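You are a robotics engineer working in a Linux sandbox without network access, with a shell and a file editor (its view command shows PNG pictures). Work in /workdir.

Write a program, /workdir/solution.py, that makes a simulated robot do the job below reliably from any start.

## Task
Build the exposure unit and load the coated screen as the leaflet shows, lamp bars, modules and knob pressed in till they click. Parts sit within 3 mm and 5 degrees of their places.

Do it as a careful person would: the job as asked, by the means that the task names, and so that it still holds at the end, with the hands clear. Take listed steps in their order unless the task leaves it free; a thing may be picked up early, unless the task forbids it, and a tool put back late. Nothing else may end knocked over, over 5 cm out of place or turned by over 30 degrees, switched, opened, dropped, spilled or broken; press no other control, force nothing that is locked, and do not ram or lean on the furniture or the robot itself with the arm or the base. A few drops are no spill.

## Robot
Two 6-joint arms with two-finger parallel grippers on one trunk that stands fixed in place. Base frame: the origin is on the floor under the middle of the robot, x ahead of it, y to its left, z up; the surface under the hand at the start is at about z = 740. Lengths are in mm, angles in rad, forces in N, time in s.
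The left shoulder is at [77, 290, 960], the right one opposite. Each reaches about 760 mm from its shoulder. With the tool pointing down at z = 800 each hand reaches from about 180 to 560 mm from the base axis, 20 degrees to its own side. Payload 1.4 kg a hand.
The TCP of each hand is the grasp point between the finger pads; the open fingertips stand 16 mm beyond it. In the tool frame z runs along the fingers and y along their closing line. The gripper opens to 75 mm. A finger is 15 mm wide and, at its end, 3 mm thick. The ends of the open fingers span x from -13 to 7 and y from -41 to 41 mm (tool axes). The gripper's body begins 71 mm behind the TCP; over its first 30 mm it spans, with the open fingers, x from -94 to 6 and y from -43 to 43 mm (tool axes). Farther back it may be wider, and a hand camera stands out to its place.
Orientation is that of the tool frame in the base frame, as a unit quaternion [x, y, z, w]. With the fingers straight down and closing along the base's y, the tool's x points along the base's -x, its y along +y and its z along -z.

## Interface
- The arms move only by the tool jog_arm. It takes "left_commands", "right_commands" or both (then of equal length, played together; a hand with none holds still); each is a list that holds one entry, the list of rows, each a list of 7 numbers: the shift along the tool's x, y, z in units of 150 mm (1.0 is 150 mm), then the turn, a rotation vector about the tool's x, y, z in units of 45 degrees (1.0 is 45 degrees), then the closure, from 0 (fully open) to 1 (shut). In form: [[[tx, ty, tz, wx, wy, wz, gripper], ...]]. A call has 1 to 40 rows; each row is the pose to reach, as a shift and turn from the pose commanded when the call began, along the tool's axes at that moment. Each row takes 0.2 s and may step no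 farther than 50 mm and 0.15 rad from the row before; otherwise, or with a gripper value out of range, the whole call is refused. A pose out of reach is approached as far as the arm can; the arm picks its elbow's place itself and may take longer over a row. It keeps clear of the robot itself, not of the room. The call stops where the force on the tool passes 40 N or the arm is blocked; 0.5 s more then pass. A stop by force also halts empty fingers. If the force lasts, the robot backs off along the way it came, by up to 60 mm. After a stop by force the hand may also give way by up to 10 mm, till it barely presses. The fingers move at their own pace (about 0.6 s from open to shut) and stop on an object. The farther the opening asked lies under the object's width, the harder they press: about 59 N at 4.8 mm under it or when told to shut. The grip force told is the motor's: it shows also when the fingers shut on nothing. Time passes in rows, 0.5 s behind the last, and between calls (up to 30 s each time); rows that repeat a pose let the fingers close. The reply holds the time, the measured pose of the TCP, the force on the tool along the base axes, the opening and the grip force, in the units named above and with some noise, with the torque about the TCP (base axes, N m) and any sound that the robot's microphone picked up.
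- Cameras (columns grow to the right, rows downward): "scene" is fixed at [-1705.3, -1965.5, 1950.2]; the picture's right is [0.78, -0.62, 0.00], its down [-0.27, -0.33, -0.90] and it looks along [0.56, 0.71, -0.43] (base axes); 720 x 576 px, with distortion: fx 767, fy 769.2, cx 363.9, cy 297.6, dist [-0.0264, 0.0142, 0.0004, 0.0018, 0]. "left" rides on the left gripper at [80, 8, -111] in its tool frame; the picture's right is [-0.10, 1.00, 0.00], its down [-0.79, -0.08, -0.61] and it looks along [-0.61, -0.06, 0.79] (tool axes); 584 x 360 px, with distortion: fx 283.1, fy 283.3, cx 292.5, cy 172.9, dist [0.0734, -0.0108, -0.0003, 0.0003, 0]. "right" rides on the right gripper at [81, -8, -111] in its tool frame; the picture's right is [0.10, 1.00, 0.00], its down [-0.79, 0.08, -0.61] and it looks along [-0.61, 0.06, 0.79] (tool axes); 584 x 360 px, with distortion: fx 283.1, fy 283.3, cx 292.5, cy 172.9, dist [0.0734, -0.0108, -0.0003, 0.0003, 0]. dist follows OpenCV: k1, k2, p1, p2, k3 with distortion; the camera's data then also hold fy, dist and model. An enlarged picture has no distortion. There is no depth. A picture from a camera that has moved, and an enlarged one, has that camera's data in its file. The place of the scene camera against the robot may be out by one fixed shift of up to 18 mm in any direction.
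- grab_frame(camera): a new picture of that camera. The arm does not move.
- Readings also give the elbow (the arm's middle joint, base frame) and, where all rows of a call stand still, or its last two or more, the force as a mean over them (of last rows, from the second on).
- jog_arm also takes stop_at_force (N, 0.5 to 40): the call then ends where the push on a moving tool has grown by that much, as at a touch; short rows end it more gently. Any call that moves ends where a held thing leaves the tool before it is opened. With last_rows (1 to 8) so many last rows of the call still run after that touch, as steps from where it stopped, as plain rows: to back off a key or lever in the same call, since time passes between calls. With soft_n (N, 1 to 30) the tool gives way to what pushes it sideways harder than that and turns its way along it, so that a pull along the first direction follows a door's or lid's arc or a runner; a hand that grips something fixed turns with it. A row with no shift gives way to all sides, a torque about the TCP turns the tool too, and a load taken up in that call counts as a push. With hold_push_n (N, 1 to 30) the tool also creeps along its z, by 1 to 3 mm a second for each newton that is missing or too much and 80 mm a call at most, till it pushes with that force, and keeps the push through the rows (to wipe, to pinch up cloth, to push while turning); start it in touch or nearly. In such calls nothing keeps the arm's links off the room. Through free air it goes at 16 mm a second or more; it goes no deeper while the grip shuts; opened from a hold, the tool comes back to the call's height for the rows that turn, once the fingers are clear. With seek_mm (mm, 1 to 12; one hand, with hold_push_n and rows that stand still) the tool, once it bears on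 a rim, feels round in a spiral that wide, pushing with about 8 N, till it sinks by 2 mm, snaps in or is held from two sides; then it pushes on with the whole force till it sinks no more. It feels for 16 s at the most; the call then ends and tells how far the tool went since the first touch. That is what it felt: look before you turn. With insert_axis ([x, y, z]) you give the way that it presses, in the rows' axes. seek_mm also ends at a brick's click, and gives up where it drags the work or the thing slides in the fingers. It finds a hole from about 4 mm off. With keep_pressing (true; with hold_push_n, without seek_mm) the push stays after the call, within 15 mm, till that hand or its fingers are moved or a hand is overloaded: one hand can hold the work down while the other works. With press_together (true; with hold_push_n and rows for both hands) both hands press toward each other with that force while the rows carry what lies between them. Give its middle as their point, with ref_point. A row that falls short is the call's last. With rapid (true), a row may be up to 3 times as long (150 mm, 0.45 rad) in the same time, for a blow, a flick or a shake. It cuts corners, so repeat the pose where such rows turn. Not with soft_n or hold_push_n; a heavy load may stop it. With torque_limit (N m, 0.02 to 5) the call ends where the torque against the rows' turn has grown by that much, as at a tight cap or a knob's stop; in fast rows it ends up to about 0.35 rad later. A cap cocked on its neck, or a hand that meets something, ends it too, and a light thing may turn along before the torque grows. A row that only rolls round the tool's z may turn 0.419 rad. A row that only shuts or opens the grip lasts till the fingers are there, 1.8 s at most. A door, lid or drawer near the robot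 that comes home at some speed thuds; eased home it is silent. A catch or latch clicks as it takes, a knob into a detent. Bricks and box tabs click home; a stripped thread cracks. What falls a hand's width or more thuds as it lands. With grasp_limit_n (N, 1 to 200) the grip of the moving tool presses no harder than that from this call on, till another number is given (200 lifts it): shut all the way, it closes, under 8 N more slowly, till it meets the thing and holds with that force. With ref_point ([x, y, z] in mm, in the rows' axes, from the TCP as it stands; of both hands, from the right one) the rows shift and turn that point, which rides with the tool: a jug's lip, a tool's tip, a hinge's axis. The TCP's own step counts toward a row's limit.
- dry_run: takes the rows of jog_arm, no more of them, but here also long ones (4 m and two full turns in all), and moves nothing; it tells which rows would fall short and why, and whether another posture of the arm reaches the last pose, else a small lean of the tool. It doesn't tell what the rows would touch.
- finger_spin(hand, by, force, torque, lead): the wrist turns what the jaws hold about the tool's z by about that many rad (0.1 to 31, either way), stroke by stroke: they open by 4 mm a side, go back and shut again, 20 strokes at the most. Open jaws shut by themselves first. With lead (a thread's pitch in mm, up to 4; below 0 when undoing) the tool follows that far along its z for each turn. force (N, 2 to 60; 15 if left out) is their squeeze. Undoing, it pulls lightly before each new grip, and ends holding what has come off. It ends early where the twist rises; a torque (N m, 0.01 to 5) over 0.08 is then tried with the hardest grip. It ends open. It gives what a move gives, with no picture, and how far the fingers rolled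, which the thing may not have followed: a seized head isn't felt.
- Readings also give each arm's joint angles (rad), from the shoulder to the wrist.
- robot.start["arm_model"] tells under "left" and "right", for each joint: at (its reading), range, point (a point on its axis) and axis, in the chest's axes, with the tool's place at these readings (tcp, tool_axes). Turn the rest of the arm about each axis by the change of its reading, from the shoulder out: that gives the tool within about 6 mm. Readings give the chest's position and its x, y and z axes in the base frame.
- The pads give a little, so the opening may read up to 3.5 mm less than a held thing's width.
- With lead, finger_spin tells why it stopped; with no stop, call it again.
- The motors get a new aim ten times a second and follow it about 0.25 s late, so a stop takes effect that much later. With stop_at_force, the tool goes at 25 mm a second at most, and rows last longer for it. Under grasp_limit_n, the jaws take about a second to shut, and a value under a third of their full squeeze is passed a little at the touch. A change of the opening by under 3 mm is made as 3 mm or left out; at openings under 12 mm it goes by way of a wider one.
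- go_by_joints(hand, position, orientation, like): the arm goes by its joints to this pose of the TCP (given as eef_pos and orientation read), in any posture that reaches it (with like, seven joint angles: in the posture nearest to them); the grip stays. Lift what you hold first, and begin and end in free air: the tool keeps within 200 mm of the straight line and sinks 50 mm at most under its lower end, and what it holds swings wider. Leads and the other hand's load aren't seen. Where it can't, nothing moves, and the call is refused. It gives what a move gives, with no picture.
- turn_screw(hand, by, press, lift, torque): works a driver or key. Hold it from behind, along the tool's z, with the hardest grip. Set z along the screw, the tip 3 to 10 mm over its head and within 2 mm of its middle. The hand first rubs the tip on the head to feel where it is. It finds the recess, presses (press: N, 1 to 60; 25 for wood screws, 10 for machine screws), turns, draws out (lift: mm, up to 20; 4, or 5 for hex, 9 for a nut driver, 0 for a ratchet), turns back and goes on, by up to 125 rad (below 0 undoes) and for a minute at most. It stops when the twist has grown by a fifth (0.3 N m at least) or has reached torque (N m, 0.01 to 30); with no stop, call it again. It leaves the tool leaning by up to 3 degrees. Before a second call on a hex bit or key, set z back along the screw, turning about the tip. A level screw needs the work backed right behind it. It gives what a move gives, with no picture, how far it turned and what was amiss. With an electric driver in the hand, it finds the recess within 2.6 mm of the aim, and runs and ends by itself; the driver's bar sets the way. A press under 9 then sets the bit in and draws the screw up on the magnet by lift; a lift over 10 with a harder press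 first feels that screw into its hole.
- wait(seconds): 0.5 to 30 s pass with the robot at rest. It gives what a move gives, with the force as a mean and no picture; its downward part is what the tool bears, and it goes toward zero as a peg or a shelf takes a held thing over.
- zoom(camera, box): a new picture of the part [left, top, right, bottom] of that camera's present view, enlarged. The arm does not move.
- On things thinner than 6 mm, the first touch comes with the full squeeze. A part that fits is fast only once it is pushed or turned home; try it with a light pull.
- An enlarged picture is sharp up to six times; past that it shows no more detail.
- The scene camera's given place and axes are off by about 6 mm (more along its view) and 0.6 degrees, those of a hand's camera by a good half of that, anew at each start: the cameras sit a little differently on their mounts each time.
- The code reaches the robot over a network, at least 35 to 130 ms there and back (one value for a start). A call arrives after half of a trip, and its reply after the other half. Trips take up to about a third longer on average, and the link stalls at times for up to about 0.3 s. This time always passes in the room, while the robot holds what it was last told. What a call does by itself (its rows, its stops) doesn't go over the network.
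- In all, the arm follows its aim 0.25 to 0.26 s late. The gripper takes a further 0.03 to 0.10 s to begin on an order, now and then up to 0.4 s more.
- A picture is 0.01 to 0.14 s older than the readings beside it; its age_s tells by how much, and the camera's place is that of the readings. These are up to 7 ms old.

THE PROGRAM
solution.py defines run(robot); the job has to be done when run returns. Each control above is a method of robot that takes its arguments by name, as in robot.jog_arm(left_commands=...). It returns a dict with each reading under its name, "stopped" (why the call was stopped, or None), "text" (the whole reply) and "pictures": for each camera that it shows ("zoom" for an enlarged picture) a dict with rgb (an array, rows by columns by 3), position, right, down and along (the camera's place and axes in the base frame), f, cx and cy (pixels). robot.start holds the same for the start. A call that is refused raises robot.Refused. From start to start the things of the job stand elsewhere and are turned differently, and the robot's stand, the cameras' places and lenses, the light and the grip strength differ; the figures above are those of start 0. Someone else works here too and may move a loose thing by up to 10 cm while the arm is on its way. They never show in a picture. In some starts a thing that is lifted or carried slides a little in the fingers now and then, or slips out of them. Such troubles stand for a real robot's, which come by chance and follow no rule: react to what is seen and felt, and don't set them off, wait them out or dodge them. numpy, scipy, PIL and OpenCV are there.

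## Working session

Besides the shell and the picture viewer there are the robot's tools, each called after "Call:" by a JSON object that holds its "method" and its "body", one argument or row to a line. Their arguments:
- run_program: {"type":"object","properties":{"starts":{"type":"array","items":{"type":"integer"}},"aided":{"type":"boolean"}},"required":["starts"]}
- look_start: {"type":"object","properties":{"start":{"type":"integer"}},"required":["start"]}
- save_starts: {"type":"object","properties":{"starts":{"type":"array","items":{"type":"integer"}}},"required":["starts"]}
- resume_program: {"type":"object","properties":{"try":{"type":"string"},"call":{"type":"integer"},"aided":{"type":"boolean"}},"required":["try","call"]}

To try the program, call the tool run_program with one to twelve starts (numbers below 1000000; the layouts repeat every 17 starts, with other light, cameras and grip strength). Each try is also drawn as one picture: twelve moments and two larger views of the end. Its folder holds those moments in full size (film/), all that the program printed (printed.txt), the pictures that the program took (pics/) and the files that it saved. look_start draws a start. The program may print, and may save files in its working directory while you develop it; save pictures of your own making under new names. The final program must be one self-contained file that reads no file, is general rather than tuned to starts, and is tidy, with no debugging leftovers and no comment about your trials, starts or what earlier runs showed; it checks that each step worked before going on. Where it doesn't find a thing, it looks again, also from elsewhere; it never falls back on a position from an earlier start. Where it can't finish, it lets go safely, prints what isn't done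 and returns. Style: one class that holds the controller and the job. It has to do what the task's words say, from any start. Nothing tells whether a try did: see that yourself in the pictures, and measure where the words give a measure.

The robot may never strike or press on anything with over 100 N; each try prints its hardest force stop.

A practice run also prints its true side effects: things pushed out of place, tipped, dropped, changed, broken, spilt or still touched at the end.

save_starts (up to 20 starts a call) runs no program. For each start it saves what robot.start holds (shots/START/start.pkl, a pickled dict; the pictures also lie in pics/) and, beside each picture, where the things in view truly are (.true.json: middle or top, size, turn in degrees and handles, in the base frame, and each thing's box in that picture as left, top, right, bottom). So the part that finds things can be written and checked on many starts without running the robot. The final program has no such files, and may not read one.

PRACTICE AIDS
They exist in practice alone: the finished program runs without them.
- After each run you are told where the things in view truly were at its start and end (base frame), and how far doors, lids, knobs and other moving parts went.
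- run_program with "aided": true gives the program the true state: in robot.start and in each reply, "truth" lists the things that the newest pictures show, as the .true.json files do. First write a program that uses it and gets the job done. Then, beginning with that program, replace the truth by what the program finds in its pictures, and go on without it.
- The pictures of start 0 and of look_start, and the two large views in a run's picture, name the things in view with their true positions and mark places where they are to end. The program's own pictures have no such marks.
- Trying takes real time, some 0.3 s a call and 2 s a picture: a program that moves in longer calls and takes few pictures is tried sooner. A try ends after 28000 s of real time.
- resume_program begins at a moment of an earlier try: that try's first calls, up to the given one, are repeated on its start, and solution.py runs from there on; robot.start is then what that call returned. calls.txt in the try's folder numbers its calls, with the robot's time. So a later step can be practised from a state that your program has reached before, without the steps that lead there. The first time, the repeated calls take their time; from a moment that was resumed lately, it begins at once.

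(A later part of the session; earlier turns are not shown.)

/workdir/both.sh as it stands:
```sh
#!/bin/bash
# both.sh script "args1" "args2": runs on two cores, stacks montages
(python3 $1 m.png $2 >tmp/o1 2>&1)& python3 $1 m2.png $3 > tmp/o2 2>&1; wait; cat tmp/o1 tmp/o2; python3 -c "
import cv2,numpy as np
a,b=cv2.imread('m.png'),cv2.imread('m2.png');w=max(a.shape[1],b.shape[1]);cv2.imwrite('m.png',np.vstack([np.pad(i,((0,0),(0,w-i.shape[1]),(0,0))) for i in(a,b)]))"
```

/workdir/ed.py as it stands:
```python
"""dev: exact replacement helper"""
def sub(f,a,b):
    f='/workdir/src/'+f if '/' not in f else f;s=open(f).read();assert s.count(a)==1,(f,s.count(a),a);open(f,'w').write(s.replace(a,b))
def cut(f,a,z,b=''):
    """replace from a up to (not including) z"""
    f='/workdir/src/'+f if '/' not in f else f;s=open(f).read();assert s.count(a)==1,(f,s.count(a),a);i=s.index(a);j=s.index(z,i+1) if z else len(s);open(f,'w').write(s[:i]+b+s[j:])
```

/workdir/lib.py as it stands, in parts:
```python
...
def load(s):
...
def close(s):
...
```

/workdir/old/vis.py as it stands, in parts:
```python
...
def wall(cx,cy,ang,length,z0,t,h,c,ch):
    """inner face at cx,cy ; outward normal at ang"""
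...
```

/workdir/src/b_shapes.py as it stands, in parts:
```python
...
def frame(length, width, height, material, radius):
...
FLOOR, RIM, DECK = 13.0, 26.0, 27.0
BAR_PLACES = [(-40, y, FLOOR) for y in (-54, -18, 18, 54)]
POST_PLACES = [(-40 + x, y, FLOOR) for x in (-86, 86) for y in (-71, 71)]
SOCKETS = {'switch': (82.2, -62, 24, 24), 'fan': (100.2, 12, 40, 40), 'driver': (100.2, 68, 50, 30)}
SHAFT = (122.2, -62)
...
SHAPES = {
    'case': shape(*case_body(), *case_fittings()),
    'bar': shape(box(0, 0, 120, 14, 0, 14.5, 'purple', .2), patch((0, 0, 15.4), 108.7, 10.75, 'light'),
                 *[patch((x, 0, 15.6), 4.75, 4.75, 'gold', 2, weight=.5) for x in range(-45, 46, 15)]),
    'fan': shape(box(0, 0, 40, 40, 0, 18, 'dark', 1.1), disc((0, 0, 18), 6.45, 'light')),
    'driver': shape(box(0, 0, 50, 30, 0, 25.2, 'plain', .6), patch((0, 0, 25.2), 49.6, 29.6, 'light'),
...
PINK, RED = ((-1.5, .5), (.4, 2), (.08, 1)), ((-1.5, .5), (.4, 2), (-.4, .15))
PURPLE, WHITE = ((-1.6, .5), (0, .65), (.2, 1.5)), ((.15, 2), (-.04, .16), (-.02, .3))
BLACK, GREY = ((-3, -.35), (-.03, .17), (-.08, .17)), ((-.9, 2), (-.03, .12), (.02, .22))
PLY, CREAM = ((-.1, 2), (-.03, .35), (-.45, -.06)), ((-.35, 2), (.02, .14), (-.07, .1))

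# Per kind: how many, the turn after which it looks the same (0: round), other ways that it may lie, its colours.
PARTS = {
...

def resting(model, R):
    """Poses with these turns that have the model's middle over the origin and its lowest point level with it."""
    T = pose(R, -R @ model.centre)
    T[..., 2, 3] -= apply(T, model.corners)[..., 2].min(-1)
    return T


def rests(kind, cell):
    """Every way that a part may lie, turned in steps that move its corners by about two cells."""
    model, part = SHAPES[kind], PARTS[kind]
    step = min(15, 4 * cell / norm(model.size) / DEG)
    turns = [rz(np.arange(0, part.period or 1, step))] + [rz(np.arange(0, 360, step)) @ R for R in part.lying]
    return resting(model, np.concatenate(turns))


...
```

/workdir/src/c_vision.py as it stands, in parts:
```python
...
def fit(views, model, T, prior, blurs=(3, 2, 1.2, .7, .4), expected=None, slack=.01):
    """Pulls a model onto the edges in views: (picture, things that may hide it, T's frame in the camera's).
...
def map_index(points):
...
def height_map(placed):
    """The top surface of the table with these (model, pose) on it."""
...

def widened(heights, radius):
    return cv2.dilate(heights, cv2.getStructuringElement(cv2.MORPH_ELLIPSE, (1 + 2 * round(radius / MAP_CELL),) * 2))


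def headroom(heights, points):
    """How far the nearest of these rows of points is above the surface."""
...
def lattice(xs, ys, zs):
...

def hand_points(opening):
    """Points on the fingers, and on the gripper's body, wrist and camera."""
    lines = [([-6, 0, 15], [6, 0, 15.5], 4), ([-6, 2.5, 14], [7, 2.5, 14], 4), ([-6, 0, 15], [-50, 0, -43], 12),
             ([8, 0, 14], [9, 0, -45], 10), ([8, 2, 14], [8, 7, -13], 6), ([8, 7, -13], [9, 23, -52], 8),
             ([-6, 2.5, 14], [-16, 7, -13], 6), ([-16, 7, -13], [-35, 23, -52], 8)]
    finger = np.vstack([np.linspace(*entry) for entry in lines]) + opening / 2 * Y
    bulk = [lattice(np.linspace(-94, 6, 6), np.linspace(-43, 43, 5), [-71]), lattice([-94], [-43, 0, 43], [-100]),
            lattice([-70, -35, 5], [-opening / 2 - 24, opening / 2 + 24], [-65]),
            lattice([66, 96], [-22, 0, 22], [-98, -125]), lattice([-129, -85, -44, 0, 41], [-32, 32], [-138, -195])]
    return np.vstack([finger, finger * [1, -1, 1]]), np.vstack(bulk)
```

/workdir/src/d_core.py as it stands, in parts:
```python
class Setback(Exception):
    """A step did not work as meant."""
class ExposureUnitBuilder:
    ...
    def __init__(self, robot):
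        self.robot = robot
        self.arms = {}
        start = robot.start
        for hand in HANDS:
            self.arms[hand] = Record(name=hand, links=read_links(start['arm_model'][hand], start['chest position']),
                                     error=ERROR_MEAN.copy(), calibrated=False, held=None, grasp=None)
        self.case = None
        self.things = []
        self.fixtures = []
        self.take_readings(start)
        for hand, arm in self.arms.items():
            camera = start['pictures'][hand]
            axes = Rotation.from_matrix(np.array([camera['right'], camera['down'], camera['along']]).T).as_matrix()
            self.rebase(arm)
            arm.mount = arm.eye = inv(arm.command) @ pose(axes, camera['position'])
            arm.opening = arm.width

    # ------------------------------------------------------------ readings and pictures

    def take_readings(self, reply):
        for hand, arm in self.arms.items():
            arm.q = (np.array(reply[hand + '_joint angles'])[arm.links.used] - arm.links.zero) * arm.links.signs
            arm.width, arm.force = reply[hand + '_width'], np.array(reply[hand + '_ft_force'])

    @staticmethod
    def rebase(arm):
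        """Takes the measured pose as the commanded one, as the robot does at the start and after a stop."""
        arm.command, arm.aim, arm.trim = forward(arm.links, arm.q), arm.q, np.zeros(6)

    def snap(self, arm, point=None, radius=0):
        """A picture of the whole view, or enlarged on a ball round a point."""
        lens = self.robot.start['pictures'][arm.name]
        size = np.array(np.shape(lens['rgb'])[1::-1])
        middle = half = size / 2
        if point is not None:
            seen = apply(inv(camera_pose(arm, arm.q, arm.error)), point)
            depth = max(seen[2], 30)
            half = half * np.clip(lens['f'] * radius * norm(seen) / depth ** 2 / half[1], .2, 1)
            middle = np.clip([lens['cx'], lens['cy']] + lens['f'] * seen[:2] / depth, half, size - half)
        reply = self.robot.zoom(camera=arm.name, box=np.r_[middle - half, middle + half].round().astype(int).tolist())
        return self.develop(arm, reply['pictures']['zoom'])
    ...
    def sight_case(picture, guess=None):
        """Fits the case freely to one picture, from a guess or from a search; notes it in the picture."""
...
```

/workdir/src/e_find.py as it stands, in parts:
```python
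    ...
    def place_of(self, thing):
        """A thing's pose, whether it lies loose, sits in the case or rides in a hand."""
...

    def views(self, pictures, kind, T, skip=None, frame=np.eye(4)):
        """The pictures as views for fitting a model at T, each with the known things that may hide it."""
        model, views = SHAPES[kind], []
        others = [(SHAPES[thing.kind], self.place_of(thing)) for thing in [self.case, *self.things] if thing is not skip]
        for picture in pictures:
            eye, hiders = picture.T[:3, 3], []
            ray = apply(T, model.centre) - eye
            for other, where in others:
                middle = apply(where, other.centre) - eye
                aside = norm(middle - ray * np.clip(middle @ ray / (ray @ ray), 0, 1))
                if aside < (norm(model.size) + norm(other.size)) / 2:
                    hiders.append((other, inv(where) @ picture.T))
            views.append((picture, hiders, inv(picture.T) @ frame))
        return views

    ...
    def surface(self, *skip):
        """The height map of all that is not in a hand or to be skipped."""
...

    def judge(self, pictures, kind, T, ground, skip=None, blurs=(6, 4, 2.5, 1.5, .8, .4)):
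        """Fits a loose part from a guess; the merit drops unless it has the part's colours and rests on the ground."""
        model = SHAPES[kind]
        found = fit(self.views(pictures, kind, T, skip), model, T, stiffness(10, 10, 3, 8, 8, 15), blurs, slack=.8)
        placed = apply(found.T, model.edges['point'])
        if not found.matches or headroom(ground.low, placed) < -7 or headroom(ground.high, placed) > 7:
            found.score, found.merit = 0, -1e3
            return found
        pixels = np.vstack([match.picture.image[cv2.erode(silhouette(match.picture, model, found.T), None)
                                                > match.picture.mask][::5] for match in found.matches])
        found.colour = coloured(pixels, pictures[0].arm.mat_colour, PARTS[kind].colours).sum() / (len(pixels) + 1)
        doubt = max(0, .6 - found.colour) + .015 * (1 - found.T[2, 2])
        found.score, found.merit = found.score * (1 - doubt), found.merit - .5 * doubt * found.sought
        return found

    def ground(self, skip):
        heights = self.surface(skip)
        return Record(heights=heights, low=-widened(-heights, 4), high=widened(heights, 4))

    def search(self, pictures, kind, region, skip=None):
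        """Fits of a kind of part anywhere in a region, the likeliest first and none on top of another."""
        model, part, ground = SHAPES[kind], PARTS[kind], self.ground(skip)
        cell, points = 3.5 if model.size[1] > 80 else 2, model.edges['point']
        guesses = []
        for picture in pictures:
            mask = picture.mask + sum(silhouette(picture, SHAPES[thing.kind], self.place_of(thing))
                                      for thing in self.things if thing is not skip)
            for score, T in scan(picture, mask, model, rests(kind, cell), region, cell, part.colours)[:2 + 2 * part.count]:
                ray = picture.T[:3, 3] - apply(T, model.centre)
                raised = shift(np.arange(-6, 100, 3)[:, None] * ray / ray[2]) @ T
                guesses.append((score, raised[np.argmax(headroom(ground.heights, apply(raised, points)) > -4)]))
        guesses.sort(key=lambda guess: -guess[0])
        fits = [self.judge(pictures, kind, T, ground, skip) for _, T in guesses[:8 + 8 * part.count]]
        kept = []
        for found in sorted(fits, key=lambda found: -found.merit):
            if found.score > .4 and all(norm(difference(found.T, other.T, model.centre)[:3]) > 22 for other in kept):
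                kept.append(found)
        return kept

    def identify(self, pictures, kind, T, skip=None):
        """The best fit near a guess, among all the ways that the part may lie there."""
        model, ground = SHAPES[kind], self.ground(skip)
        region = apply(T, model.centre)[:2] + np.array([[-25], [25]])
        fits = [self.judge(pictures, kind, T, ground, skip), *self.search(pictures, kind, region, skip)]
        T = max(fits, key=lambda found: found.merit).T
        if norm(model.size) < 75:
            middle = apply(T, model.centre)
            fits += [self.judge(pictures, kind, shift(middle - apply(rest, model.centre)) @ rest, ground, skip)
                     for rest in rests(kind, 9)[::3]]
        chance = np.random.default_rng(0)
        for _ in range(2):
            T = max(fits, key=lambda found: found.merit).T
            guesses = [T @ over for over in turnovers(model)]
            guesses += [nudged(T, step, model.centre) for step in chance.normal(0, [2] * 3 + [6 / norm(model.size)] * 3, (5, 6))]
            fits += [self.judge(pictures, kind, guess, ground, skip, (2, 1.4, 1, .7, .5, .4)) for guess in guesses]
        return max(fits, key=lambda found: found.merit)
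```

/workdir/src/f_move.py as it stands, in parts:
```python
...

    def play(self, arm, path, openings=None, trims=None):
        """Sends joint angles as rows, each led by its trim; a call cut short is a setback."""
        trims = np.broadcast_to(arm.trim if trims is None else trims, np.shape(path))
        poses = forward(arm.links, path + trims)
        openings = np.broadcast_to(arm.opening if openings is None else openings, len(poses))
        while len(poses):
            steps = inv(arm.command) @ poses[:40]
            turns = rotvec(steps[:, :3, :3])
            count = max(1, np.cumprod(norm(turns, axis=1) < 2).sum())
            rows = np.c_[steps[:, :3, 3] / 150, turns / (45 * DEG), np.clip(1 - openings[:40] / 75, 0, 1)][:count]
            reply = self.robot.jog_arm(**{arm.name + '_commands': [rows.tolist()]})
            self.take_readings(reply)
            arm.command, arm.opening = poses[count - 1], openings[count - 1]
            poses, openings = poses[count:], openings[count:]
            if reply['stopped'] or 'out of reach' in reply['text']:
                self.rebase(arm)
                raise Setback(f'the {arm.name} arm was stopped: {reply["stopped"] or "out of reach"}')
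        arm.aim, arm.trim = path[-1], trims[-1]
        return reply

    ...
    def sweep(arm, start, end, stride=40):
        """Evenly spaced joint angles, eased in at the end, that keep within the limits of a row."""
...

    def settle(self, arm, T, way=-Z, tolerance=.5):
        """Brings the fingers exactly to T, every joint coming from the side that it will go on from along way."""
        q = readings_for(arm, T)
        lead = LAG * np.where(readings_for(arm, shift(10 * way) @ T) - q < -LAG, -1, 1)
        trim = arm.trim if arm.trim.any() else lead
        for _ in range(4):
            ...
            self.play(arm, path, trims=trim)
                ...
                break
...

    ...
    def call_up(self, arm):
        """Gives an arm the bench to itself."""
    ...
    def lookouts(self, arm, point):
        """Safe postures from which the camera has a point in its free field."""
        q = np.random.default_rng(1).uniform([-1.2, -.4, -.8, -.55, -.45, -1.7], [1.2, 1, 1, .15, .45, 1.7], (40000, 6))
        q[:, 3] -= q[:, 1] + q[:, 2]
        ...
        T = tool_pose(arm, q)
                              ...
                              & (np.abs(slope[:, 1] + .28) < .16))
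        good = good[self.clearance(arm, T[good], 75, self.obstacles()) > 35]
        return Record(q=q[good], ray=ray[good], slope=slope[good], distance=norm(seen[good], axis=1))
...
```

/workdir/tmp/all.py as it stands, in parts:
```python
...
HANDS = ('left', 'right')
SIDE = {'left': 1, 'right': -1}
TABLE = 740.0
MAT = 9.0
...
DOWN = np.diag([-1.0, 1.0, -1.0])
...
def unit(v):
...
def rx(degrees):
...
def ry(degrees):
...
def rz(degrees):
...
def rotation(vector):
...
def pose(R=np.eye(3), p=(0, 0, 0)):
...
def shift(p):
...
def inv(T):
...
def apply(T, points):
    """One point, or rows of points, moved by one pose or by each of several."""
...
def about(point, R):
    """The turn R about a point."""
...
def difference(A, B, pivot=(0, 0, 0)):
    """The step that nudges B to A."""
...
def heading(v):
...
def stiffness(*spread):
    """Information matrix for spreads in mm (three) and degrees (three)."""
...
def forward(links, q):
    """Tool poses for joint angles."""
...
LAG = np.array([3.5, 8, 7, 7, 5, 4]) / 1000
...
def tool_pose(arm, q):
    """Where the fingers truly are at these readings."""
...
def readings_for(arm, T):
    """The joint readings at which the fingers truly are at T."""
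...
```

View /workdir/m.png

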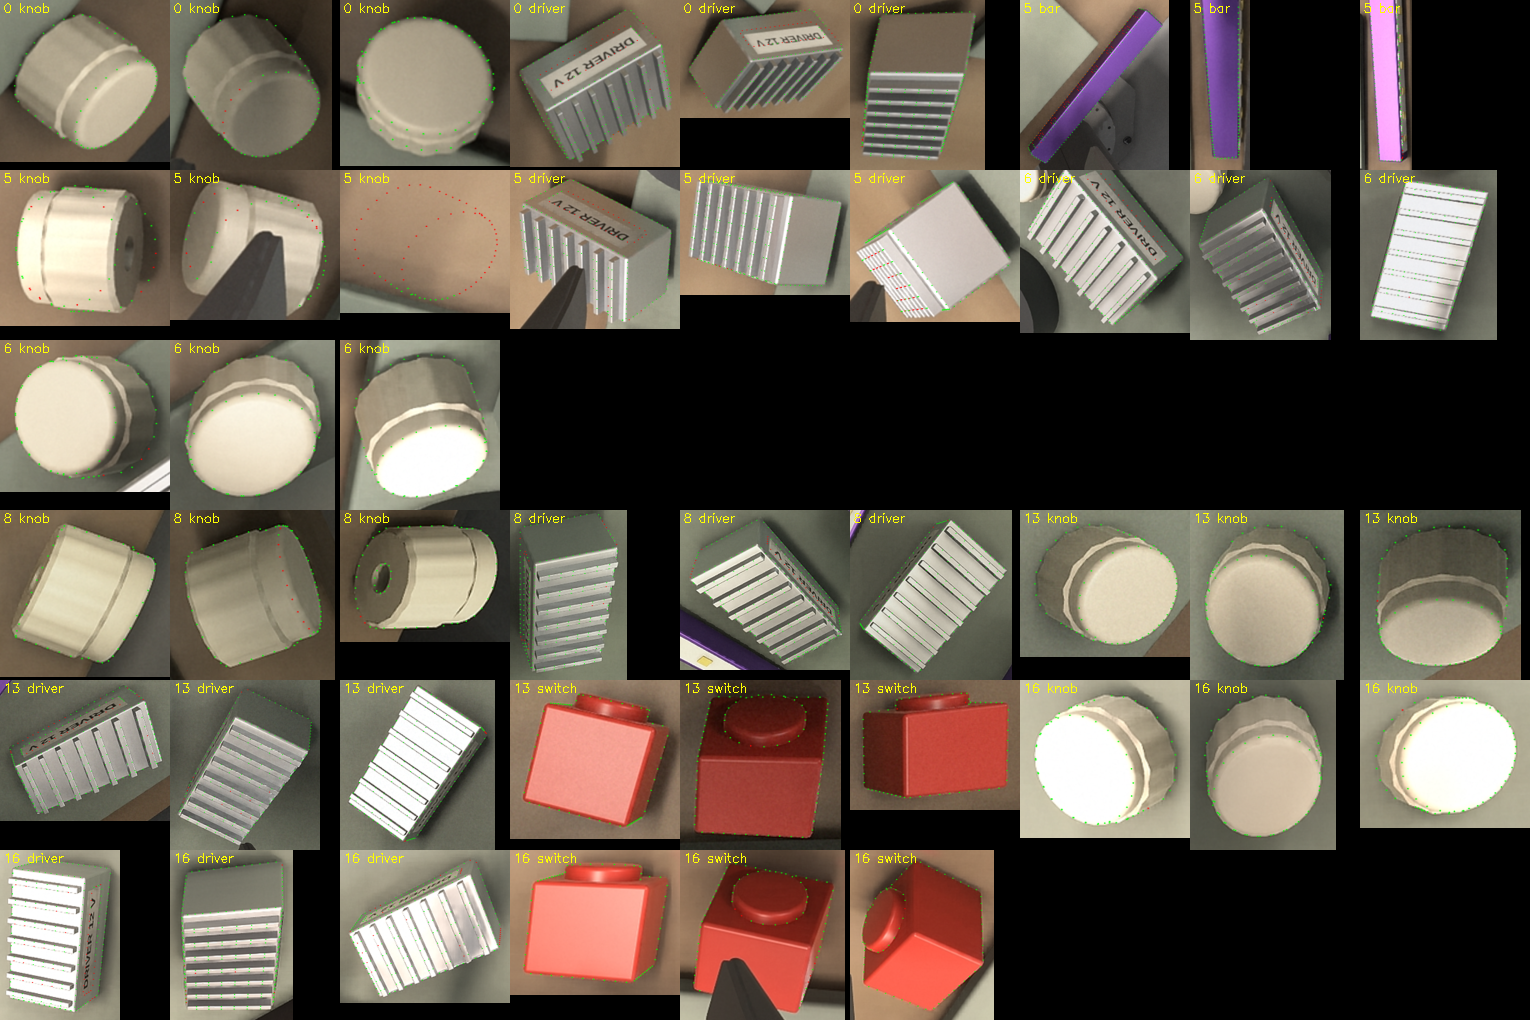

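```bash
cd /workdir
python3 - <<'E'
from ed import *
cut('b_shapes.py',"# Per kind: how many","def resting(",'''
def part(colours, period, entry, grips, count=1, lying=(), clicks=False):
    """period: the turn after which it looks the same (0: round); entry: how far it slides into its place;
    grips: (closing axis, width, middle of the pads); lying: other ways in which it is looked for."""
    return Record(colours=colours, period=period, entry=entry, grips=grips, count=count, lying=lying, clicks=clicks)


def across(axis, width, *heights):
    return [(axis, width, (0, 0, height)) for height in heights]


def by_rim(x, y, *heights):
    return [grip for z in heights for grip in (('x', 14, (x, 0, z)), ('y', 14, (0, y, z)))]


PARTS = {
    'screen': part([PINK, PLY], 180, 8, by_rim(70, 55, 13.5, 15.5)),
    'pane': part([GREY], 180, 7.3, by_rim(86, 71, 8.5, 10.5)),
    'pad': part([PLY, BLACK, WHITE], 180, 17, across('any', 14.5, 48)),
    'bar': part([PURPLE, WHITE], 180, 6.6, [*across('y', 14, 10, 12.5), ('z', 15.4, (0, -4, 7.7))], 4, [rx(90)], True),
    'weight': part([BLACK], 0, 41.3, across('y', 52, 12)),
    'fan': part([BLACK], 90, 5.5, across('y', 40, 14.5, 17), clicks=True),
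    'switch': part([RED], 90, 5.5, across('y', 24, 11, 14.5, 17), 1, [rx(90)], True),
    'driver': part([GREY, CREAM], 180, 5.5, across('y', 30, 17.5) + across('x', 50, 17.5), clicks=True),
    'knob': part([CREAM, WHITE], 0, 11, across('y', 21.8, 9, 11.5), 1, [rx(90)], True),
    'post': part([BLACK], 0, 23, across('y', 16, 32, 46), 4, [rx(90), rx(52), rx(36)]),
}

# The leaflet's steps: a kind of part and its places in the case's frame.
FITTING = [('bar', BAR_PLACES), *[(kind, [(*SOCKETS.get(kind, SHAFT)[:2], DECK)])
                                  for kind in ('fan', 'driver', 'knob', 'switch')], ('post', POST_PLACES)]
LOADING = [(kind, [(-40, 0, z)]) for kind, z in (('pane', 69), ('screen', 73), ('pad', 74), ('weight', 94.7))]


''')
cut('c_vision.py',"def hand_points(",None,'''def hand_points():
    """Points on the shut fingers, and on the gripper's body, wrist and camera."""
    lines = [([-6, .1, 15], [6, .1, 15.5], 4), ([-6, 2.5, 14], [7, 2.5, 14], 4), ([-6, .1, 15], [-50, .1, -43], 10),
             ([8, .1, 14], [9, .1, -45], 8), ([8, 2, 14], [8, 7, -13], 5), ([8, 7, -13], [9, 24, -55], 7),
             ([-6, 2.5, 14], [-16, 7, -13], 5), ([-16, 7, -13], [-37, 24, -55], 7), ([-70, 24, -65], [5, 24, -65], 6)]
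    finger = np.vstack([np.linspace(*entry) for entry in lines])
    bulk = [lattice(np.linspace(-94, 6, 6), np.linspace(-45, 45, 5), [-71]), lattice([-94], [-45, 0, 45], [-100]),
            lattice([66, 96], [-22, 0, 22], [-98, -125]), lattice([-129, -85, -44, 0, 41], [-32, 32], [-138, -195])]
    return np.vstack([finger, finger * [1, -1, 1]]), np.vstack(bulk)


FINGERS, BULK = hand_points()


def fingers_at(T, opening):
    """Points on the fingers for tool poses and their openings."""
    spread = np.asarray(opening)[..., None, None] / 2 * np.sign(FINGERS[:, 1:2])
    return apply(T, FINGERS) + spread * T[..., None, :3, 1]


# ---------------------------------------------------------------- grasps

PADS = 9 * Z
STRAIGHT = [(np.eye(3), 16, 0), (np.eye(3), 8, 1.5)]
# How the hand may stand against a grasp: its turn, how much wider than the part it opens, and the cost.
# A small part turns square as the fingers shut on it, and one let go on an edge drops onto its face.
ASKEW = [(rx(a) @ rz(b), 18, 2 + (abs(a) + abs(b)) / 8) for a in (-16, 0, 16) for b in (-18, 0, 18) if a or b]
TIPPED = [*[(ry(a), 8, abs(a) / 8) for a in (-24, -12, 12, 24)], *[(rx(a), 6, 4) for a in (-33, 33)]]


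def grasps(kind):
    """Tool poses in a part's frame; those that differ only by the part's symmetry share a family."""
    part, rows = PARTS[kind], []
    for axis, width, point in part.grips:
        turns = {'x': [rz(90)], 'y': [rz(0)], 'z': [rx(90)], 'any': rz(np.arange(0, 180, 15))}[axis]
        flaw = .04 * norm(point - SHAPES[kind].centre)
        rows += [(pose(R @ rz(flip) @ DOWN @ ry(lean), point) @ shift(-PADS), width, flaw) for R in turns
                 for flip in (0, 180)[:1 + any(point[:2])] for lean in np.arange(-180, 180, 7.5)]
    T, width, flaw = map(np.array, zip(*rows))
    twins = pose(rz(np.arange(0, 360, part.period or 7.5)))
    family = np.tile(np.arange(len(rows)), len(twins))
    return Record(T=np.concatenate(twins[:, None] @ T), family=family, width=width[family],
                  flaw=(flaw - flaw.min())[family])


def least(values, index, size):
    """The least value under each index."""
    result = np.full(size, np.inf)
    np.minimum.at(result, index, values)
    return result


def way_in(T):
    """The direction nearest to straight down in which open fingers slide past what is between them."""
    return unit(T[2, 1] * T[:3, 1] - Z)
''')
sub('c_vision.py',"widened(heights, radius):\n","widened(heights, radius):\n")
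sub('b_shapes.py',"    model, part = SHAPES[kind], PARTS[kind]\n    step","    model, part = SHAPES[kind], PARTS[kind]\n    step")
import re
s=open('src/b_shapes.py').read().replace("def part(","def kind_of_part(").replace("': part(","': kind_of_part(").replace("kind_of_part","traits");open('src/b_shapes.py','w').write(s)
cut('f_move.py',"    @staticmethod\n    def clearance","    def play(",'''    @staticmethod
    def clearance(arm, T, heights):
        """Room in mm that the hand's bulk has over a surface and beside the robot, the parked arm and the wall."""
        bulk = apply(T, BULK)
        x, y = bulk[..., 0], bulk[..., 1] * SIDE[arm.name]
        beside = np.min([x - 135, np.hypot(x - 60, y - 300) - 90, 720 - y, np.hypot(x - 130, y + 400) - 200], axis=(0, -1))
        return np.minimum(headroom(heights, bulk) - 3, 3 * beside)

''')
cut('f_move.py',"    def settle(","    @staticmethod\n    def polar",'''    def settle(self, arm, T):
        """Goes to T nearby so that friction holds each joint back as it will on the way down from there."""
        q = readings_for(arm, T)
        if self.leeway(arm, q) < -.1:
            raise Setback(f'the {arm.name} arm does not reach')
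        lead = LAG * np.where(readings_for(arm, shift(-10 * Z) @ T) - q < -LAG, -1, 1)
        self.play(arm, [*self.sweep(arm, arm.aim, q - 2.5 * lead, 12), *(q - k * lead for k in (2.5, 1, .4, 0))], trims=.6 * lead)

    def travel(self, arm, goal):
        """Goes to joint angles through free air; away from both ends it stays above anything that may stand loose."""
        obstacles, routes = self.obstacles(), []

        def raised(q, height):
            lifted = q + np.array([0, -1, 0, 1, 0, 0]) * height / norm(forward(arm.links, q)[:2, 3] - arm.links.base[:2])
            return np.clip(lifted, *(arm.links.range + [.02, -.02]).T)

        for first, last in sorted(np.ndindex(5, 5), key=sum):
            stops = [arm.aim, *(raised(q, 35 * k) for q, k in ((arm.aim, first), (goal, last)) if k), goal]
            poses = tool_pose(arm, np.vstack([np.linspace(a, b, 30) for a, b in zip(stops, stops[1:])]))
            points = fingers_at(poses, max(arm.width, arm.opening))
            if arm.held:
                points = np.hstack([points, apply(poses @ arm.grasp, SHAPES[arm.held.kind].edges['point'][::3])])
            away = norm(poses[:, None, :2, 3] - poses[[0, -1], :2, 3], axis=2).min(1)
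            room = np.min([self.clearance(arm, poses, obstacles.far), 3 * (points[..., 0].min(1) - 125),
                           np.where(away < 3, 99, headroom(obstacles.far, points)),
                           np.where(away < 35, 99, points[..., 2].min(1) - TABLE - 72)], axis=0)
            routes.append(((np.minimum(away, 22) - room).max(), stops))
            if routes[-1][0] <= 0:
                break
        stops = min(routes, key=lambda route: route[0])[1]
        path = [*np.vstack([self.sweep(arm, a, b, 25 if arm.held else 40) for a, b in zip(stops, stops[1:])]), goal]
        self.play(arm, path, trims=np.linspace(arm.trim, 0, len(path)))

''')
sub('f_move.py',"good = good[self.clearance(arm, T[good], 75, self.obstacles()) > 35]","""heights = self.obstacles().far
        good = good[np.minimum(self.clearance(arm, T[good], heights), headroom(heights, fingers_at(T[good], 75))) > 35]""")
E
cat > src/g_plan.py <<'E'
    # ------------------------------------------------------------ taking stock

    def nearest_arm(self, point):
        return min(self.arms.values(), key=lambda arm: norm(point - arm.links.base))

    def look_round(self, point, radius, count):
        """Pictures of a ball round a point from directions that differ."""
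        arm = self.nearest_arm(point)
        self.call_up(arm)
        posts, pictures, arm.opening = self.lookouts(arm, point), [], 75
        cost = np.abs(posts.distance - 3.2 * radius) / 150 - 2 * np.minimum(posts.ray[:, 2], .85)
        for _ in range(count if len(cost) else 0):
            best = np.argmin(cost + 1.5 * np.abs(posts.q - arm.aim).max(1))
            cost = cost + 8 * np.maximum(0, .6 - norm(posts.ray - posts.ray[best], axis=1))
            self.travel(arm, posts.q[best])
            pictures.append(self.snap(arm, point, radius))
        return pictures

    def inspect(self, kind, T):
        """Measures a part from close by."""
        model = SHAPES[kind]
        return self.identify(self.look_round(apply(T, model.centre), norm(model.size) / 2 + 20, 3), kind, T)

    def missing(self, kind):
        return PARTS[kind].count - sum(thing.kind == kind for thing in self.things)

    def follow_up(self, pictures, kind, region):
        """Inspects what looks like a missing part in the pictures, and takes into stock what is one."""
        doubtful = []

        def enter(found):
            centre = apply(found.T, SHAPES[kind].centre)
            if self.missing(kind) and all(norm(centre - apply(self.place_of(thing), SHAPES[thing.kind].centre)) > 12
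                                          for thing in self.things):
                self.things.append(Record(kind=kind, T=found.T, seat=None))

        for candidate in self.search(pictures, kind, region)[:self.missing(kind) + 3]:
            if not self.missing(kind) or len(doubtful) >= self.missing(kind) and candidate.score < .6:
                break
            found = self.inspect(kind, candidate.T)
            if found.score > .8:
                enter(found)
            elif found.score > .68:
                doubtful.append(found)
        for found in sorted(doubtful, key=lambda found: -found.score):
            enter(found)

    def bench(self):
        """Low and high corner of the area that the mats and the case span."""
        mats = np.array([fixture.T[:2, 3] for fixture in self.fixtures if fixture.kind == 'mat'])
        middle = np.r_[mats[:, 0].mean(), mats[:, 1].mean() if len(mats) == 2 else self.case.T[1, 3]]
        return middle + np.array([[-175, -415], [175, 415]])

    def take_stock(self, pictures=()):
        """Finds all missing parts: in the given pictures, then in new ones from nearer and nearer."""
        region = self.bench() + [[-70, -70], [110, 70]]
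        for spacing in (None, 260, 170):
            if spacing and any(map(self.missing, PARTS)):
                xs, ys = (np.linspace(low + 90, high - 90, 1 + round((high - low - 180) / spacing)) for low, high in region.T)
                pictures = [picture for point in lattice(xs, ys, [TABLE]) for picture in self.look_round(point, spacing / 2, 1)]
            for kind in filter(self.missing, PARTS):
                self.follow_up(pictures, kind, region)

    def find_again(self, thing):
        """Looks for a part where it was last, then round there, then all over the bench."""
        T, model = self.place_of(thing), SHAPES[thing.kind]
        self.things = [other for other in self.things if other is not thing]
        found = self.inspect(thing.kind, T)
        if found.score > .72:
            self.things.append(Record(kind=thing.kind, T=found.T, seat=None))
            return
        point = np.r_[T[:2, 3], TABLE + 15]
        self.follow_up(self.look_round(point, 130, 3), thing.kind, point[:2] + np.array([[-150], [150]]))
        self.take_stock()

    def find_case(self):
        """Measures the case anew."""
        point = apply(self.case.T, SHAPES['case'].centre)
        for count, guess in ((1, self.case.T), (3, None)):
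            for picture in self.look_round(point, 100 + 30 * count, count):
                T = self.sight_case(picture, guess)
                if T is not None:
                    self.case.T = pose(rz(heading(T[:3, 0])), (*T[:2, 3], TABLE))
                    return
        raise Setback('the case is not in view')

    # ------------------------------------------------------------ planning

    def stances(self, kind, lie, spots, leans, obstacles):
        """Every way for a hand to hold a part that lies so, moved to each of the spots, with its cost."""
        model, ways, rows = SHAPES[kind], grasps(kind), []
        for R, margin, penalty in leans:
            T = lie @ ways.T @ about(PADS, R)
            askance = np.abs((lie @ ways.T)[:, 2, 1])
            chosen = np.flatnonzero((T[:, 2, 2] < -.45) & ((askance < askance.min() + .02) | (PARTS[kind].period > 0)
                                                           | (len(spots) == 1) & (askance < .5)))
            T = T[chosen]
            if leans is TIPPED:
                T[:, 2, 3] -= apply(T @ inv(ways.T[chosen]), model.corners)[..., 2].min(1)
            if len(spots) > 1:
                above = np.hstack([fingers_at(T, ways.width[chosen]), apply(T, BULK)])[..., 2].min(1) > 0
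                T, chosen = T[above], chosen[above]
            for number, arm in enumerate(self.arms.values()):
                for first in range(0, len(spots), 20):
                    poses = spots[first:first + 20, None] @ T
                    leeway = np.min([self.leeway(arm, readings_for(arm, shift(up * Z) @ poses)) for up in (0, 45)], axis=0)
                    spot, way = np.nonzero(leeway > .04)
                    poses, leeway, way = poses[spot, way], leeway[spot, way], chosen[way]
                    fingers = np.hstack([fingers_at(poses, ways.width[way] + extra) for extra in (0, margin)])
                    room, bulk = headroom(obstacles.near, fingers), self.clearance(arm, poses, obstacles.far)
                    sight = unit(apply(poses, arm.eye[:3, 3]) - apply(poses, PADS))[:, 2]
                    row = np.zeros(len(way), STANCE)
                    row['arm'], row['spot'], row['family'] = number, first + spot, 2 * ways.family[way] + number
                    row['tool'], row['grasp'], row['width'], row['margin'] = poses, inv(ways.T[way]), ways.width[way], margin
                    row['cost'] = (penalty + ways.flaw[way] + 5 * (1 + poses[:, 2, 2]) + 2 * (1 - sight) + 3 * askance[way] ** 2
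                                   + 6 * np.maximum(0, .3 - leeway) + np.maximum(0, 1 - bulk / 20)
                                   + np.clip(1 - headroom(obstacles.wide, fingers), 0, 1.5))
                    rows.append(row[(room > .3) & (bulk > 0)])
        return np.concatenate([np.zeros(0, STANCE), *rows])

    def free_spots(self, kind, lie, heights):
        """Moves that take a part lying at the origin to level, free places."""
        high, low, (near, far) = widened(heights, 14), -widened(-heights, 14), self.bench()
        period = PARTS[kind].period if lie[2, 2] > .9 else 360
        points = lattice(np.arange(near[0] + 15, far[0] - 100, 12), np.arange(near[1] + 20, far[1] - 20, 12), [0])
        points[:, 2] = heights[map_index(points)]
        points = points[(points[:, 2] < TABLE + MAT + 1) & (high - low < 1)[map_index(points)]]
        spots = np.concatenate([np.zeros((0, 4, 4)), *pose(rz(np.arange(0, period or 1, 15)), points[:, None])])
        footprint = apply(spots @ lie, SHAPES[kind].edges['point'][::7])
        under = map_index(footprint)
        spots = spots[(high[under].max(1) - low[under].min(1) < 1) & (footprint[..., 0].min(1) > near[0] - 10)]
        return self.chance.permutation(spots)[:300 if period else 60]

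    def plan(self, thing, goal=None, keep_free=()):
        """The next pick and put on the cheapest way to a goal pose, or to any free place: (pick, put, arrives, cost).

        Where no one grasp serves at both ends, the part is set down in between and taken anew."""
        kind, here, size = thing.kind, np.eye(4)[None], 2 * grasps(thing.kind).family.max() + 2
        obstacles, small = self.obstacles(thing), SHAPES[kind].size[1] < 45
        around = Record(near=obstacles.near, wide=obstacles.wide, far=self.obstacles().far)
        picks = self.stances(kind, thing.T, here, STRAIGHT + ASKEW * (norm(SHAPES[kind].size) < 67), around)
        puts = np.zeros(0, STANCE) if goal is None else self.stances(kind, goal, here, [(np.eye(3), 8, 0)], obstacles)
        puts['cost'] *= 1.5
        direct = len(puts)

        def totals(stances):
            return stances['cost'] + least(puts['cost'], puts['family'], size)[stances['family']]

        if totals(picks).min(initial=np.inf) > 7:
            heights = np.maximum(obstacles.heights, height_map(keep_free))
            for R in [np.eye(3), rx(90)][:1 + (small and thing.T[2, 2] < .7)]:
                lie = resting(SHAPES[kind], R)
                spots = self.free_spots(kind, lie, heights)
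                level = self.stances(kind, lie, spots, STRAIGHT[:1], obstacles)
                onward = least(totals(level) if len(puts) else level['cost'], level['spot'], len(spots))
                if small and kind != 'post' and thing.T[2, 2] < .7:
                    level = np.r_[level, self.stances(kind, lie, spots, TIPPED, obstacles)]
                level['cost'] += onward[level['spot']] + 3.5
                puts = np.r_[puts, level]
        if not np.isfinite(totals(picks)).any():
            raise Setback(f'there is no way to take the {kind}')
        pick = picks[totals(picks).argmin()]
        best = np.where(puts['family'] == pick['family'], puts['cost'], np.inf).argmin()
        return Record(pick=pick, put=puts[best], arrives=best < direct, cost=totals(picks).min())

E
python3 - <<'E'
from ed import *
sub('c_vision.py',"\n\ndef grasps(","""STANCE = np.dtype([('arm', int), ('spot', int), ('family', int), ('tool', float, (4, 4)), ('grasp', float, (4, 4)),
                   ('width', float), ('margin', float), ('cost', float)])


def grasps(""")
sub('d_core.py',"        self.case = None\n","        self.chance = np.random.default_rng(0)\n        self.case = None\n")
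sub('f_move.py',"np.random.default_rng(1).uniform","self.chance.uniform")
s=open('src/e_find.py').read()
i=s.index("    def judge(")
t=s[i:].replace(", skip=None","").replace(", skip","").replace("ground(skip)","ground()").replace("surface(skip)","surface()").replace("\n                                      for thing in self.things if thing is not skip)"," for thing in self.things)").replace("        chance = np.random.default_rng(0)\n","").replace("in chance.","in self.chance.")
open('src/e_find.py','w').write(s[:i]+t)
sub('e_find.py',"""        fits = [self.judge(pictures, kind, T, ground), *self.search(pictures, kind, region)]
""","""        fits = [self.judge(pictures, kind, T, ground), *(found for found in self.search(pictures, kind, region)
                                                         if norm(difference(found.T, T, model.centre)[:2]) < 30)]
""")
sub('e_find.py',"""        return max(fits, key=lambda found: found.merit)

""","""        return self.laid_flat(pictures, kind, max(fits, key=lambda found: found.merit), ground)

    def laid_flat(self, pictures, kind, found, ground):
        \"\"\"Takes the small tilt out of a fit that has level ground under it.\"\"\"
        model, axis = SHAPES[kind], found.T[:3, np.abs(found.T[2, :3]).argmax()]
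        if not PARTS[kind].period and abs(found.T[2, 2]) < .5:
            axis = unit(Z - found.T[2, 2] * found.T[:3, 2])
        middle, tilt = apply(found.T, model.centre), np.cross(axis * np.sign(axis[2]), Z)
        level = ground.heights[map_index(apply(found.T, model.edges['point']))].max()
        if found.matches and norm(tilt) < .3 and ground.low[map_index(middle)] > level - 1:
            T = about(middle, rotation(tilt)) @ found.T
            T[2, 3] += level - apply(T, model.corners)[:, 2].min()
            flat = fit(self.views(pictures, kind, T), model, T, stiffness(5, 5, .7, .1, .1, 10), slack=1)
            if flat.merit > .8 * found.merit:
                found.T = flat.T
        return found

""")
E
cat > t10.py <<'E'
from lib import *
def desc(B,st):
    T=st['tool'];return '%s@%s tilt%d ask%d'%(HANDS[st['arm']][0],T[:3,3].round().astype(int),np.degrees(np.arccos(-T[2,2]*.9999)),np.degrees(np.arcsin(abs(T[2,1]))))
for s in map(int,sys.argv[2:]):
    B,W,O=close(s);f=f'tmp/things{s}.pkl'
    if not os.path.exists(f):
        L=[]
        for k,c,t,ps in O:
            M=SHAPES[k];L.append(Record(kind=k,seat=None,T=B.identify(ps[:2] if (s,k)==(5,'knob') else ps,k,pose(rz(t['yaw'] if t else 0),c-M.centre)).T))
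        pickle.dump(L,open(f,'wb'))
    B.things=pickle.load(open(f,'rb'));home=B.case.T.copy();print('==',s,B.bench().ravel())
    for kind,places in FITTING+LOADING:
        C=home.copy();C[0,3]=min(C[0,3],B.bench()[0,0]+75) if kind in dict(FITTING) else C[0,3]-30
        for p,th in zip(places,[t for t in B.things if t.kind==kind]):
            t=time.time()
            try:P=B.plan(th,C@shift(p));print('%-6s T%3d %.1fs cost %.1f'%(kind,np.degrees(np.arccos(th.T[2,2]*.99999)),time.time()-t,P.cost),desc(B,P.pick),P.pick['margin'],'->',desc(B,P.put),'' if P.arrives else 'STAGE partz=%.2f'%(P.put['tool']@P.put['grasp'])[2,2])
            except Setback as e:print(kind,e,th.T[:3,3])
            B.things=[x for x in B.things if x is not th]
E
./both.sh t10.py "0 5" "13 16"
```

```text
== 0 [ 276.62 -361.43  626.62  468.57]
Traceback (most recent call last):
  File "/workdir/t10.py", line 16, in <module>
    try:P=B.plan(th,C@shift(p));print('%-6s T%3d %.1fs cost %.1f'%(kind,np.degrees(np.arccos(th.T[2,2]*.99999)),time.time()-t,P.cost),desc(B,P.pick),P.pick['margin'],'->',desc(B,P.put),'' if P.arrives else 'STAGE partz=%.2f'%(P.put['tool']@P.put['grasp'])[2,2])
          ~~~~~~^^^^^^^^^^^^^^^
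  File "/workdir/tmp/all.py", line 1317, in plan
    picks = self.stances(kind, thing.T, here, STRAIGHT + ASKEW * (norm(SHAPES[kind].size) < 67), around)
                                                         ~~~~~~^~~~~~~~~~~~~~~~~~~~~~~~~~~~~~~~
TypeError: can't multiply sequence by non-int of type 'numpy.bool'
== 13 [ 268.05 -379.19  618.05  450.81]
Traceback (most recent call last):
  File "/workdir/t10.py", line 16, in <module>
    try:P=B.plan(th,C@shift(p));print('%-6s T%3d %.1fs cost %.1f'%(kind,np.degrees(np.arccos(th.T[2,2]*.99999)),time.time()-t,P.cost),desc(B,P.pick),P.pick['margin'],'->',desc(B,P.put),'' if P.arrives else 'STAGE partz=%.2f'%(P.put['tool']@P.put['grasp'])[2,2])
          ~~~~~~^^^^^^^^^^^^^^^
  File "/workdir/tmp/all.py", line 1317, in plan
    picks = self.stances(kind, thing.T, here, STRAIGHT + ASKEW * (norm(SHAPES[kind].size) < 67), around)
                                                         ~~~~~~^~~~~~~~~~~~~~~~~~~~~~~~~~~~~~~~
TypeError: can't multiply sequence by non-int of type 'numpy.bool'
```

```bash
cd /workdir; python3 - <<'E'
from ed import *
sub('g_plan.py',"ASKEW * (norm(SHAPES[kind].size) < 67)","ASKEW * int(norm(SHAPES[kind].size) < 66)")
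E
./both.sh t10.py "0 5" "13 16"
```

```text
== 0 [ 276.62 -361.43  626.62  468.57]
bar    T  0 0.1s cost 0.8 r@[ 302 -246  769] tilt0 ask0 16.0 -> r@[299  89 772] tilt0 ask0 
bar    T  0 0.1s cost 1.3 r@[ 399 -189  769] tilt7 ask0 16.0 -> r@[335  86 772] tilt7 ask0 
bar    T  0 0.1s cost 3.9 r@[ 442 -189  770] tilt7 ask0 16.0 -> r@[371  85 772] tilt7 ask0 
bar    T  0 0.1s cost 2.1 r@[ 486 -189  769] tilt14 ask0 16.0 -> r@[407  83 772] tilt15 ask0 
fan    T 14 0.1s cost 0.7 r@[ 265 -357  773] tilt4 ask4 16.0 -> r@[363 -54 790] tilt15 ask0 
driver T 16 0.5s cost 8.2 r@[ 637 -388  769] tilt47 ask16 16.0 -> r@[416 -62 791] tilt45 ask0 
knob   T 29 0.5s cost 1.1 r@[ 263 -202  764] tilt6 ask0 16.0 -> r@[287 -77 784] tilt22 ask0 
switch T  0 0.1s cost 0.8 r@[ 523 -346  770] tilt0 ask0 16.0 -> r@[287 -33 787] tilt0 ask0 
post   T  0 0.2s cost 0.6 l@[291 238 789] tilt7 ask0 16.0 -> l@[285 174 794] tilt7 ask0 
post there is no way to take the post [294.13 217.2  746.01]
post   T  0 0.2s cost 0.6 l@[383 258 789] tilt7 ask0 16.0 -> l@[279   2 794] tilt7 ask0 
post   T 51 0.1s cost 3.4 l@[510 196 775] tilt13 ask0 16.0 -> l@[424   3 792] tilt37 ask0 
pane   T  0 0.1s cost 2.1 l@[545 360 768] tilt15 ask0 16.0 -> l@[365  91 826] tilt15 ask0 
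screen T  0 0.1s cost 0.9 l@[388 361 772] tilt0 ask0 16.0 -> l@[381  89 836] tilt0 ask0 
pad    T  0 0.1s cost 4.3 r@[ 569 -189  807] tilt22 ask0 16.0 -> r@[434  84 870] tilt22 ask0 
weight T  0 0.1s cost 1.9 r@[ 419 -317  771] tilt22 ask0 16.0 -> r@[437  84 855] tilt22 ask0 
== 5 [ 314.66 -192.66  664.66  637.34]
bar    T 77 7.1s cost 18.0 r@[ 290 -174  759] tilt19 ask12 8.0 -> r@[357 -57 775] tilt57 ask57 STAGE partz=0.84
bar    T  0 0.1s cost 0.6 l@[334  -7 769] tilt7 ask0 16.0 -> l@[371 254 772] tilt7 ask0 
bar    T  0 0.1s cost 4.2 l@[437 -26 769] tilt7 ask0 16.0 -> l@[407 257 772] tilt7 ask0 
bar    T  0 0.5s cost 9.4 r@[505 -14 769] tilt22 ask0 16.0 -> r@[365 136 758] tilt22 ask0 STAGE partz=1.00
fan    T 15 0.1s cost 3.5 r@[ 402 -217  771] tilt7 ask3 16.0 -> r@[404 112 790] tilt22 ask0 
driver T 18 0.5s cost 11.7 r@[ 664 -145  772] tilt41 ask3 16.0 -> r@[460 109 789] tilt60 ask0 
knob   T 89 0.2s cost 5.9 r@[ 495 -242  759] tilt44 ask1 16.0 -> r@[335  87 782] tilt45 ask0 
switch T  0 0.1s cost 2.7 r@[ 554 -157  770] tilt15 ask0 16.0 -> r@[330 129 787] tilt15 ask0 
post   T  0 0.1s cost 0.6 l@[374 366 780] tilt7 ask0 16.0 -> l@[316 338 794] tilt7 ask0 
post   T  0 0.1s cost 0.6 l@[441 476 789] tilt7 ask0 16.0 -> l@[458 342 794] tilt7 ask0 
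post   T  0 0.1s cost 0.6 l@[534 421 788] tilt7 ask0 16.0 -> l@[320 167 794] tilt7 ask0 
post   T  0 0.1s cost 4.3 l@[657 370 778] tilt37 ask0 16.0 -> l@[458 167 792] tilt37 ask0 
pane   T  0 0.1s cost 6.0 l@[640 500 766] tilt37 ask0 16.0 -> l@[418 259 825] tilt37 ask0 
screen T  0 0.1s cost 0.8 l@[414 576 773] tilt0 ask0 16.0 -> l@[434 254 836] tilt0 ask0 
pad    T  0 2.1s cost 7.7 l@[605 -31 805] tilt45 ask0 16.0 -> l@[483 258 868] tilt45 ask0 
weight T 19 0.9s cost 6.3 r@[ 637 -220  771] tilt14 ask12 16.0 -> r@[350 104 760] tilt22 ask0 STAGE partz=1.00
== 13 [ 268.05 -379.19  618.05  450.81]
bar    T  0 0.1s cost 0.6 r@[ 390 -200  768] tilt7 ask0 16.0 -> r@[325 -26 772] tilt7 ask0 
bar    T  0 0.1s cost 0.6 r@[ 413 -326  769] tilt7 ask0 16.0 -> r@[313   8 772] tilt7 ask0 
bar    T  0 0.1s cost 0.6 r@[ 436 -205  769] tilt7 ask0 16.0 -> r@[300  42 772] tilt7 ask0 
bar    T  0 0.4s cost 4.3 r@[ 526 -243  769] tilt7 ask0 16.0 -> r@[ 414 -238  768] tilt7 ask0 STAGE partz=1.00
fan    T  0 0.1s cost 2.4 r@[ 402 -380  774] tilt14 ask0 16.0 -> r@[434  81 790] tilt15 ask0 
driver T  0 0.1s cost 4.4 r@[ 302 -325  774] tilt29 ask0 16.0 -> r@[410 135 792] tilt30 ask0 
knob   T  0 0.5s cost 0.7 r@[ 294 -169  768] tilt14 ask0 16.0 -> r@[477  23 785] tilt15 ask0 
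switch T 89 11.5s cost 7.1 r@[ 334 -413  760] tilt44 ask0 16.0 -> r@[444   2 784] tilt45 ask0 
post there is no way to take the post [349.37 206.95 746.82]
post   T  0 0.2s cost 0.6 l@[394 319 789] tilt7 ask0 16.0 -> l@[200  61 794] tilt7 ask0 
post   T  0 0.1s cost 0.6 l@[493 206 789] tilt7 ask0 16.0 -> l@[411 -12 794] tilt7 ask0 
post   T  0 0.1s cost 1.5 l@[594 216 789] tilt22 ask0 16.0 -> l@[365 122 793] tilt22 ask0 
pane   T  0 0.1s cost 2.1 l@[539 460 769] tilt15 ask0 16.0 -> l@[331  90 826] tilt15 ask0 
screen T  0 0.1s cost 0.6 l@[356 516 773] tilt7 ask0 16.0 -> l@[339  77 835] tilt7 ask0 
pad    T  7 0.1s cost 3.0 r@[ 625 -267  807] tilt25 ask4 16.0 -> r@[353  26 870] tilt30 ask0 
weight T 17 0.1s cost 5.2 r@[ 607 -379  769] tilt38 ask15 16.0 -> r@[360  19 853] tilt45 ask0 
== 16 [ 324.67 -398.8   674.67  431.2 ]
bar    T  0 0.1s cost 0.9 r@[ 337 -210  769] tilt0 ask0 16.0 -> r@[343  42 772] tilt0 ask0 
bar    T  0 0.1s cost 1.0 r@[ 437 -239  769] tilt0 ask0 16.0 -> r@[379  44 772] tilt0 ask0 
bar    T  0 0.1s cost 2.0 r@[ 481 -239  769] tilt7 ask0 16.0 -> r@[415  46 772] tilt7 ask0 
bar    T  0 0.1s cost 5.5 r@[ 525 -240  768] tilt22 ask0 16.0 -> r@[451  47 771] tilt22 ask0 
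fan    T 10 0.9s cost 13.2 r@[ 685 -421  767] tilt38 ask14 18.0 -> r@[413 -93 788] tilt45 ask0 
driver T  0 0.1s cost 2.2 r@[ 566 -346  775] tilt15 ask0 16.0 -> r@[476 -91 793] tilt15 ask0 
knob   T  0 0.4s cost 0.7 r@[ 345 -366  768] tilt7 ask0 16.0 -> r@[ 348 -122  785] tilt7 ask0 
switch T 89 12.3s cost 13.6 r@[ 580 -445  759] tilt47 ask1 18.0 -> r@[345 -87 784] tilt45 ask0 
post   T  0 0.2s cost 0.6 l@[422 211 789] tilt7 ask0 16.0 -> l@[320 125 794] tilt7 ask0 
post   T  0 0.1s cost 0.6 l@[491 229 789] tilt7 ask0 16.0 -> l@[461 136 794] tilt7 ask0 
post   T  0 0.1s cost 0.6 l@[504 272 790] tilt7 ask0 16.0 -> l@[334 -45 794] tilt7 ask0 
post   T  0 0.1s cost 1.0 l@[545 290 789] tilt22 ask0 16.0 -> l@[475 -31 793] tilt22 ask0 
pane   T  0 0.1s cost 3.1 l@[533 421 768] tilt7 ask0 16.0 -> l@[505 132 826] tilt7 ask0 
screen T  0 0.1s cost 1.5 l@[385 344 773] tilt7 ask0 16.0 -> l@[458  43 835] tilt7 ask0 
pad    T  0 0.1s cost 5.8 r@[ 606 -237  806] tilt30 ask0 16.0 -> r@[509  43 870] tilt30 ask0 
weight T  0 0.1s cost 3.8 r@[ 453 -381  769] tilt30 ask0 16.0 -> r@[509  47 854] tilt30 ask0 
```

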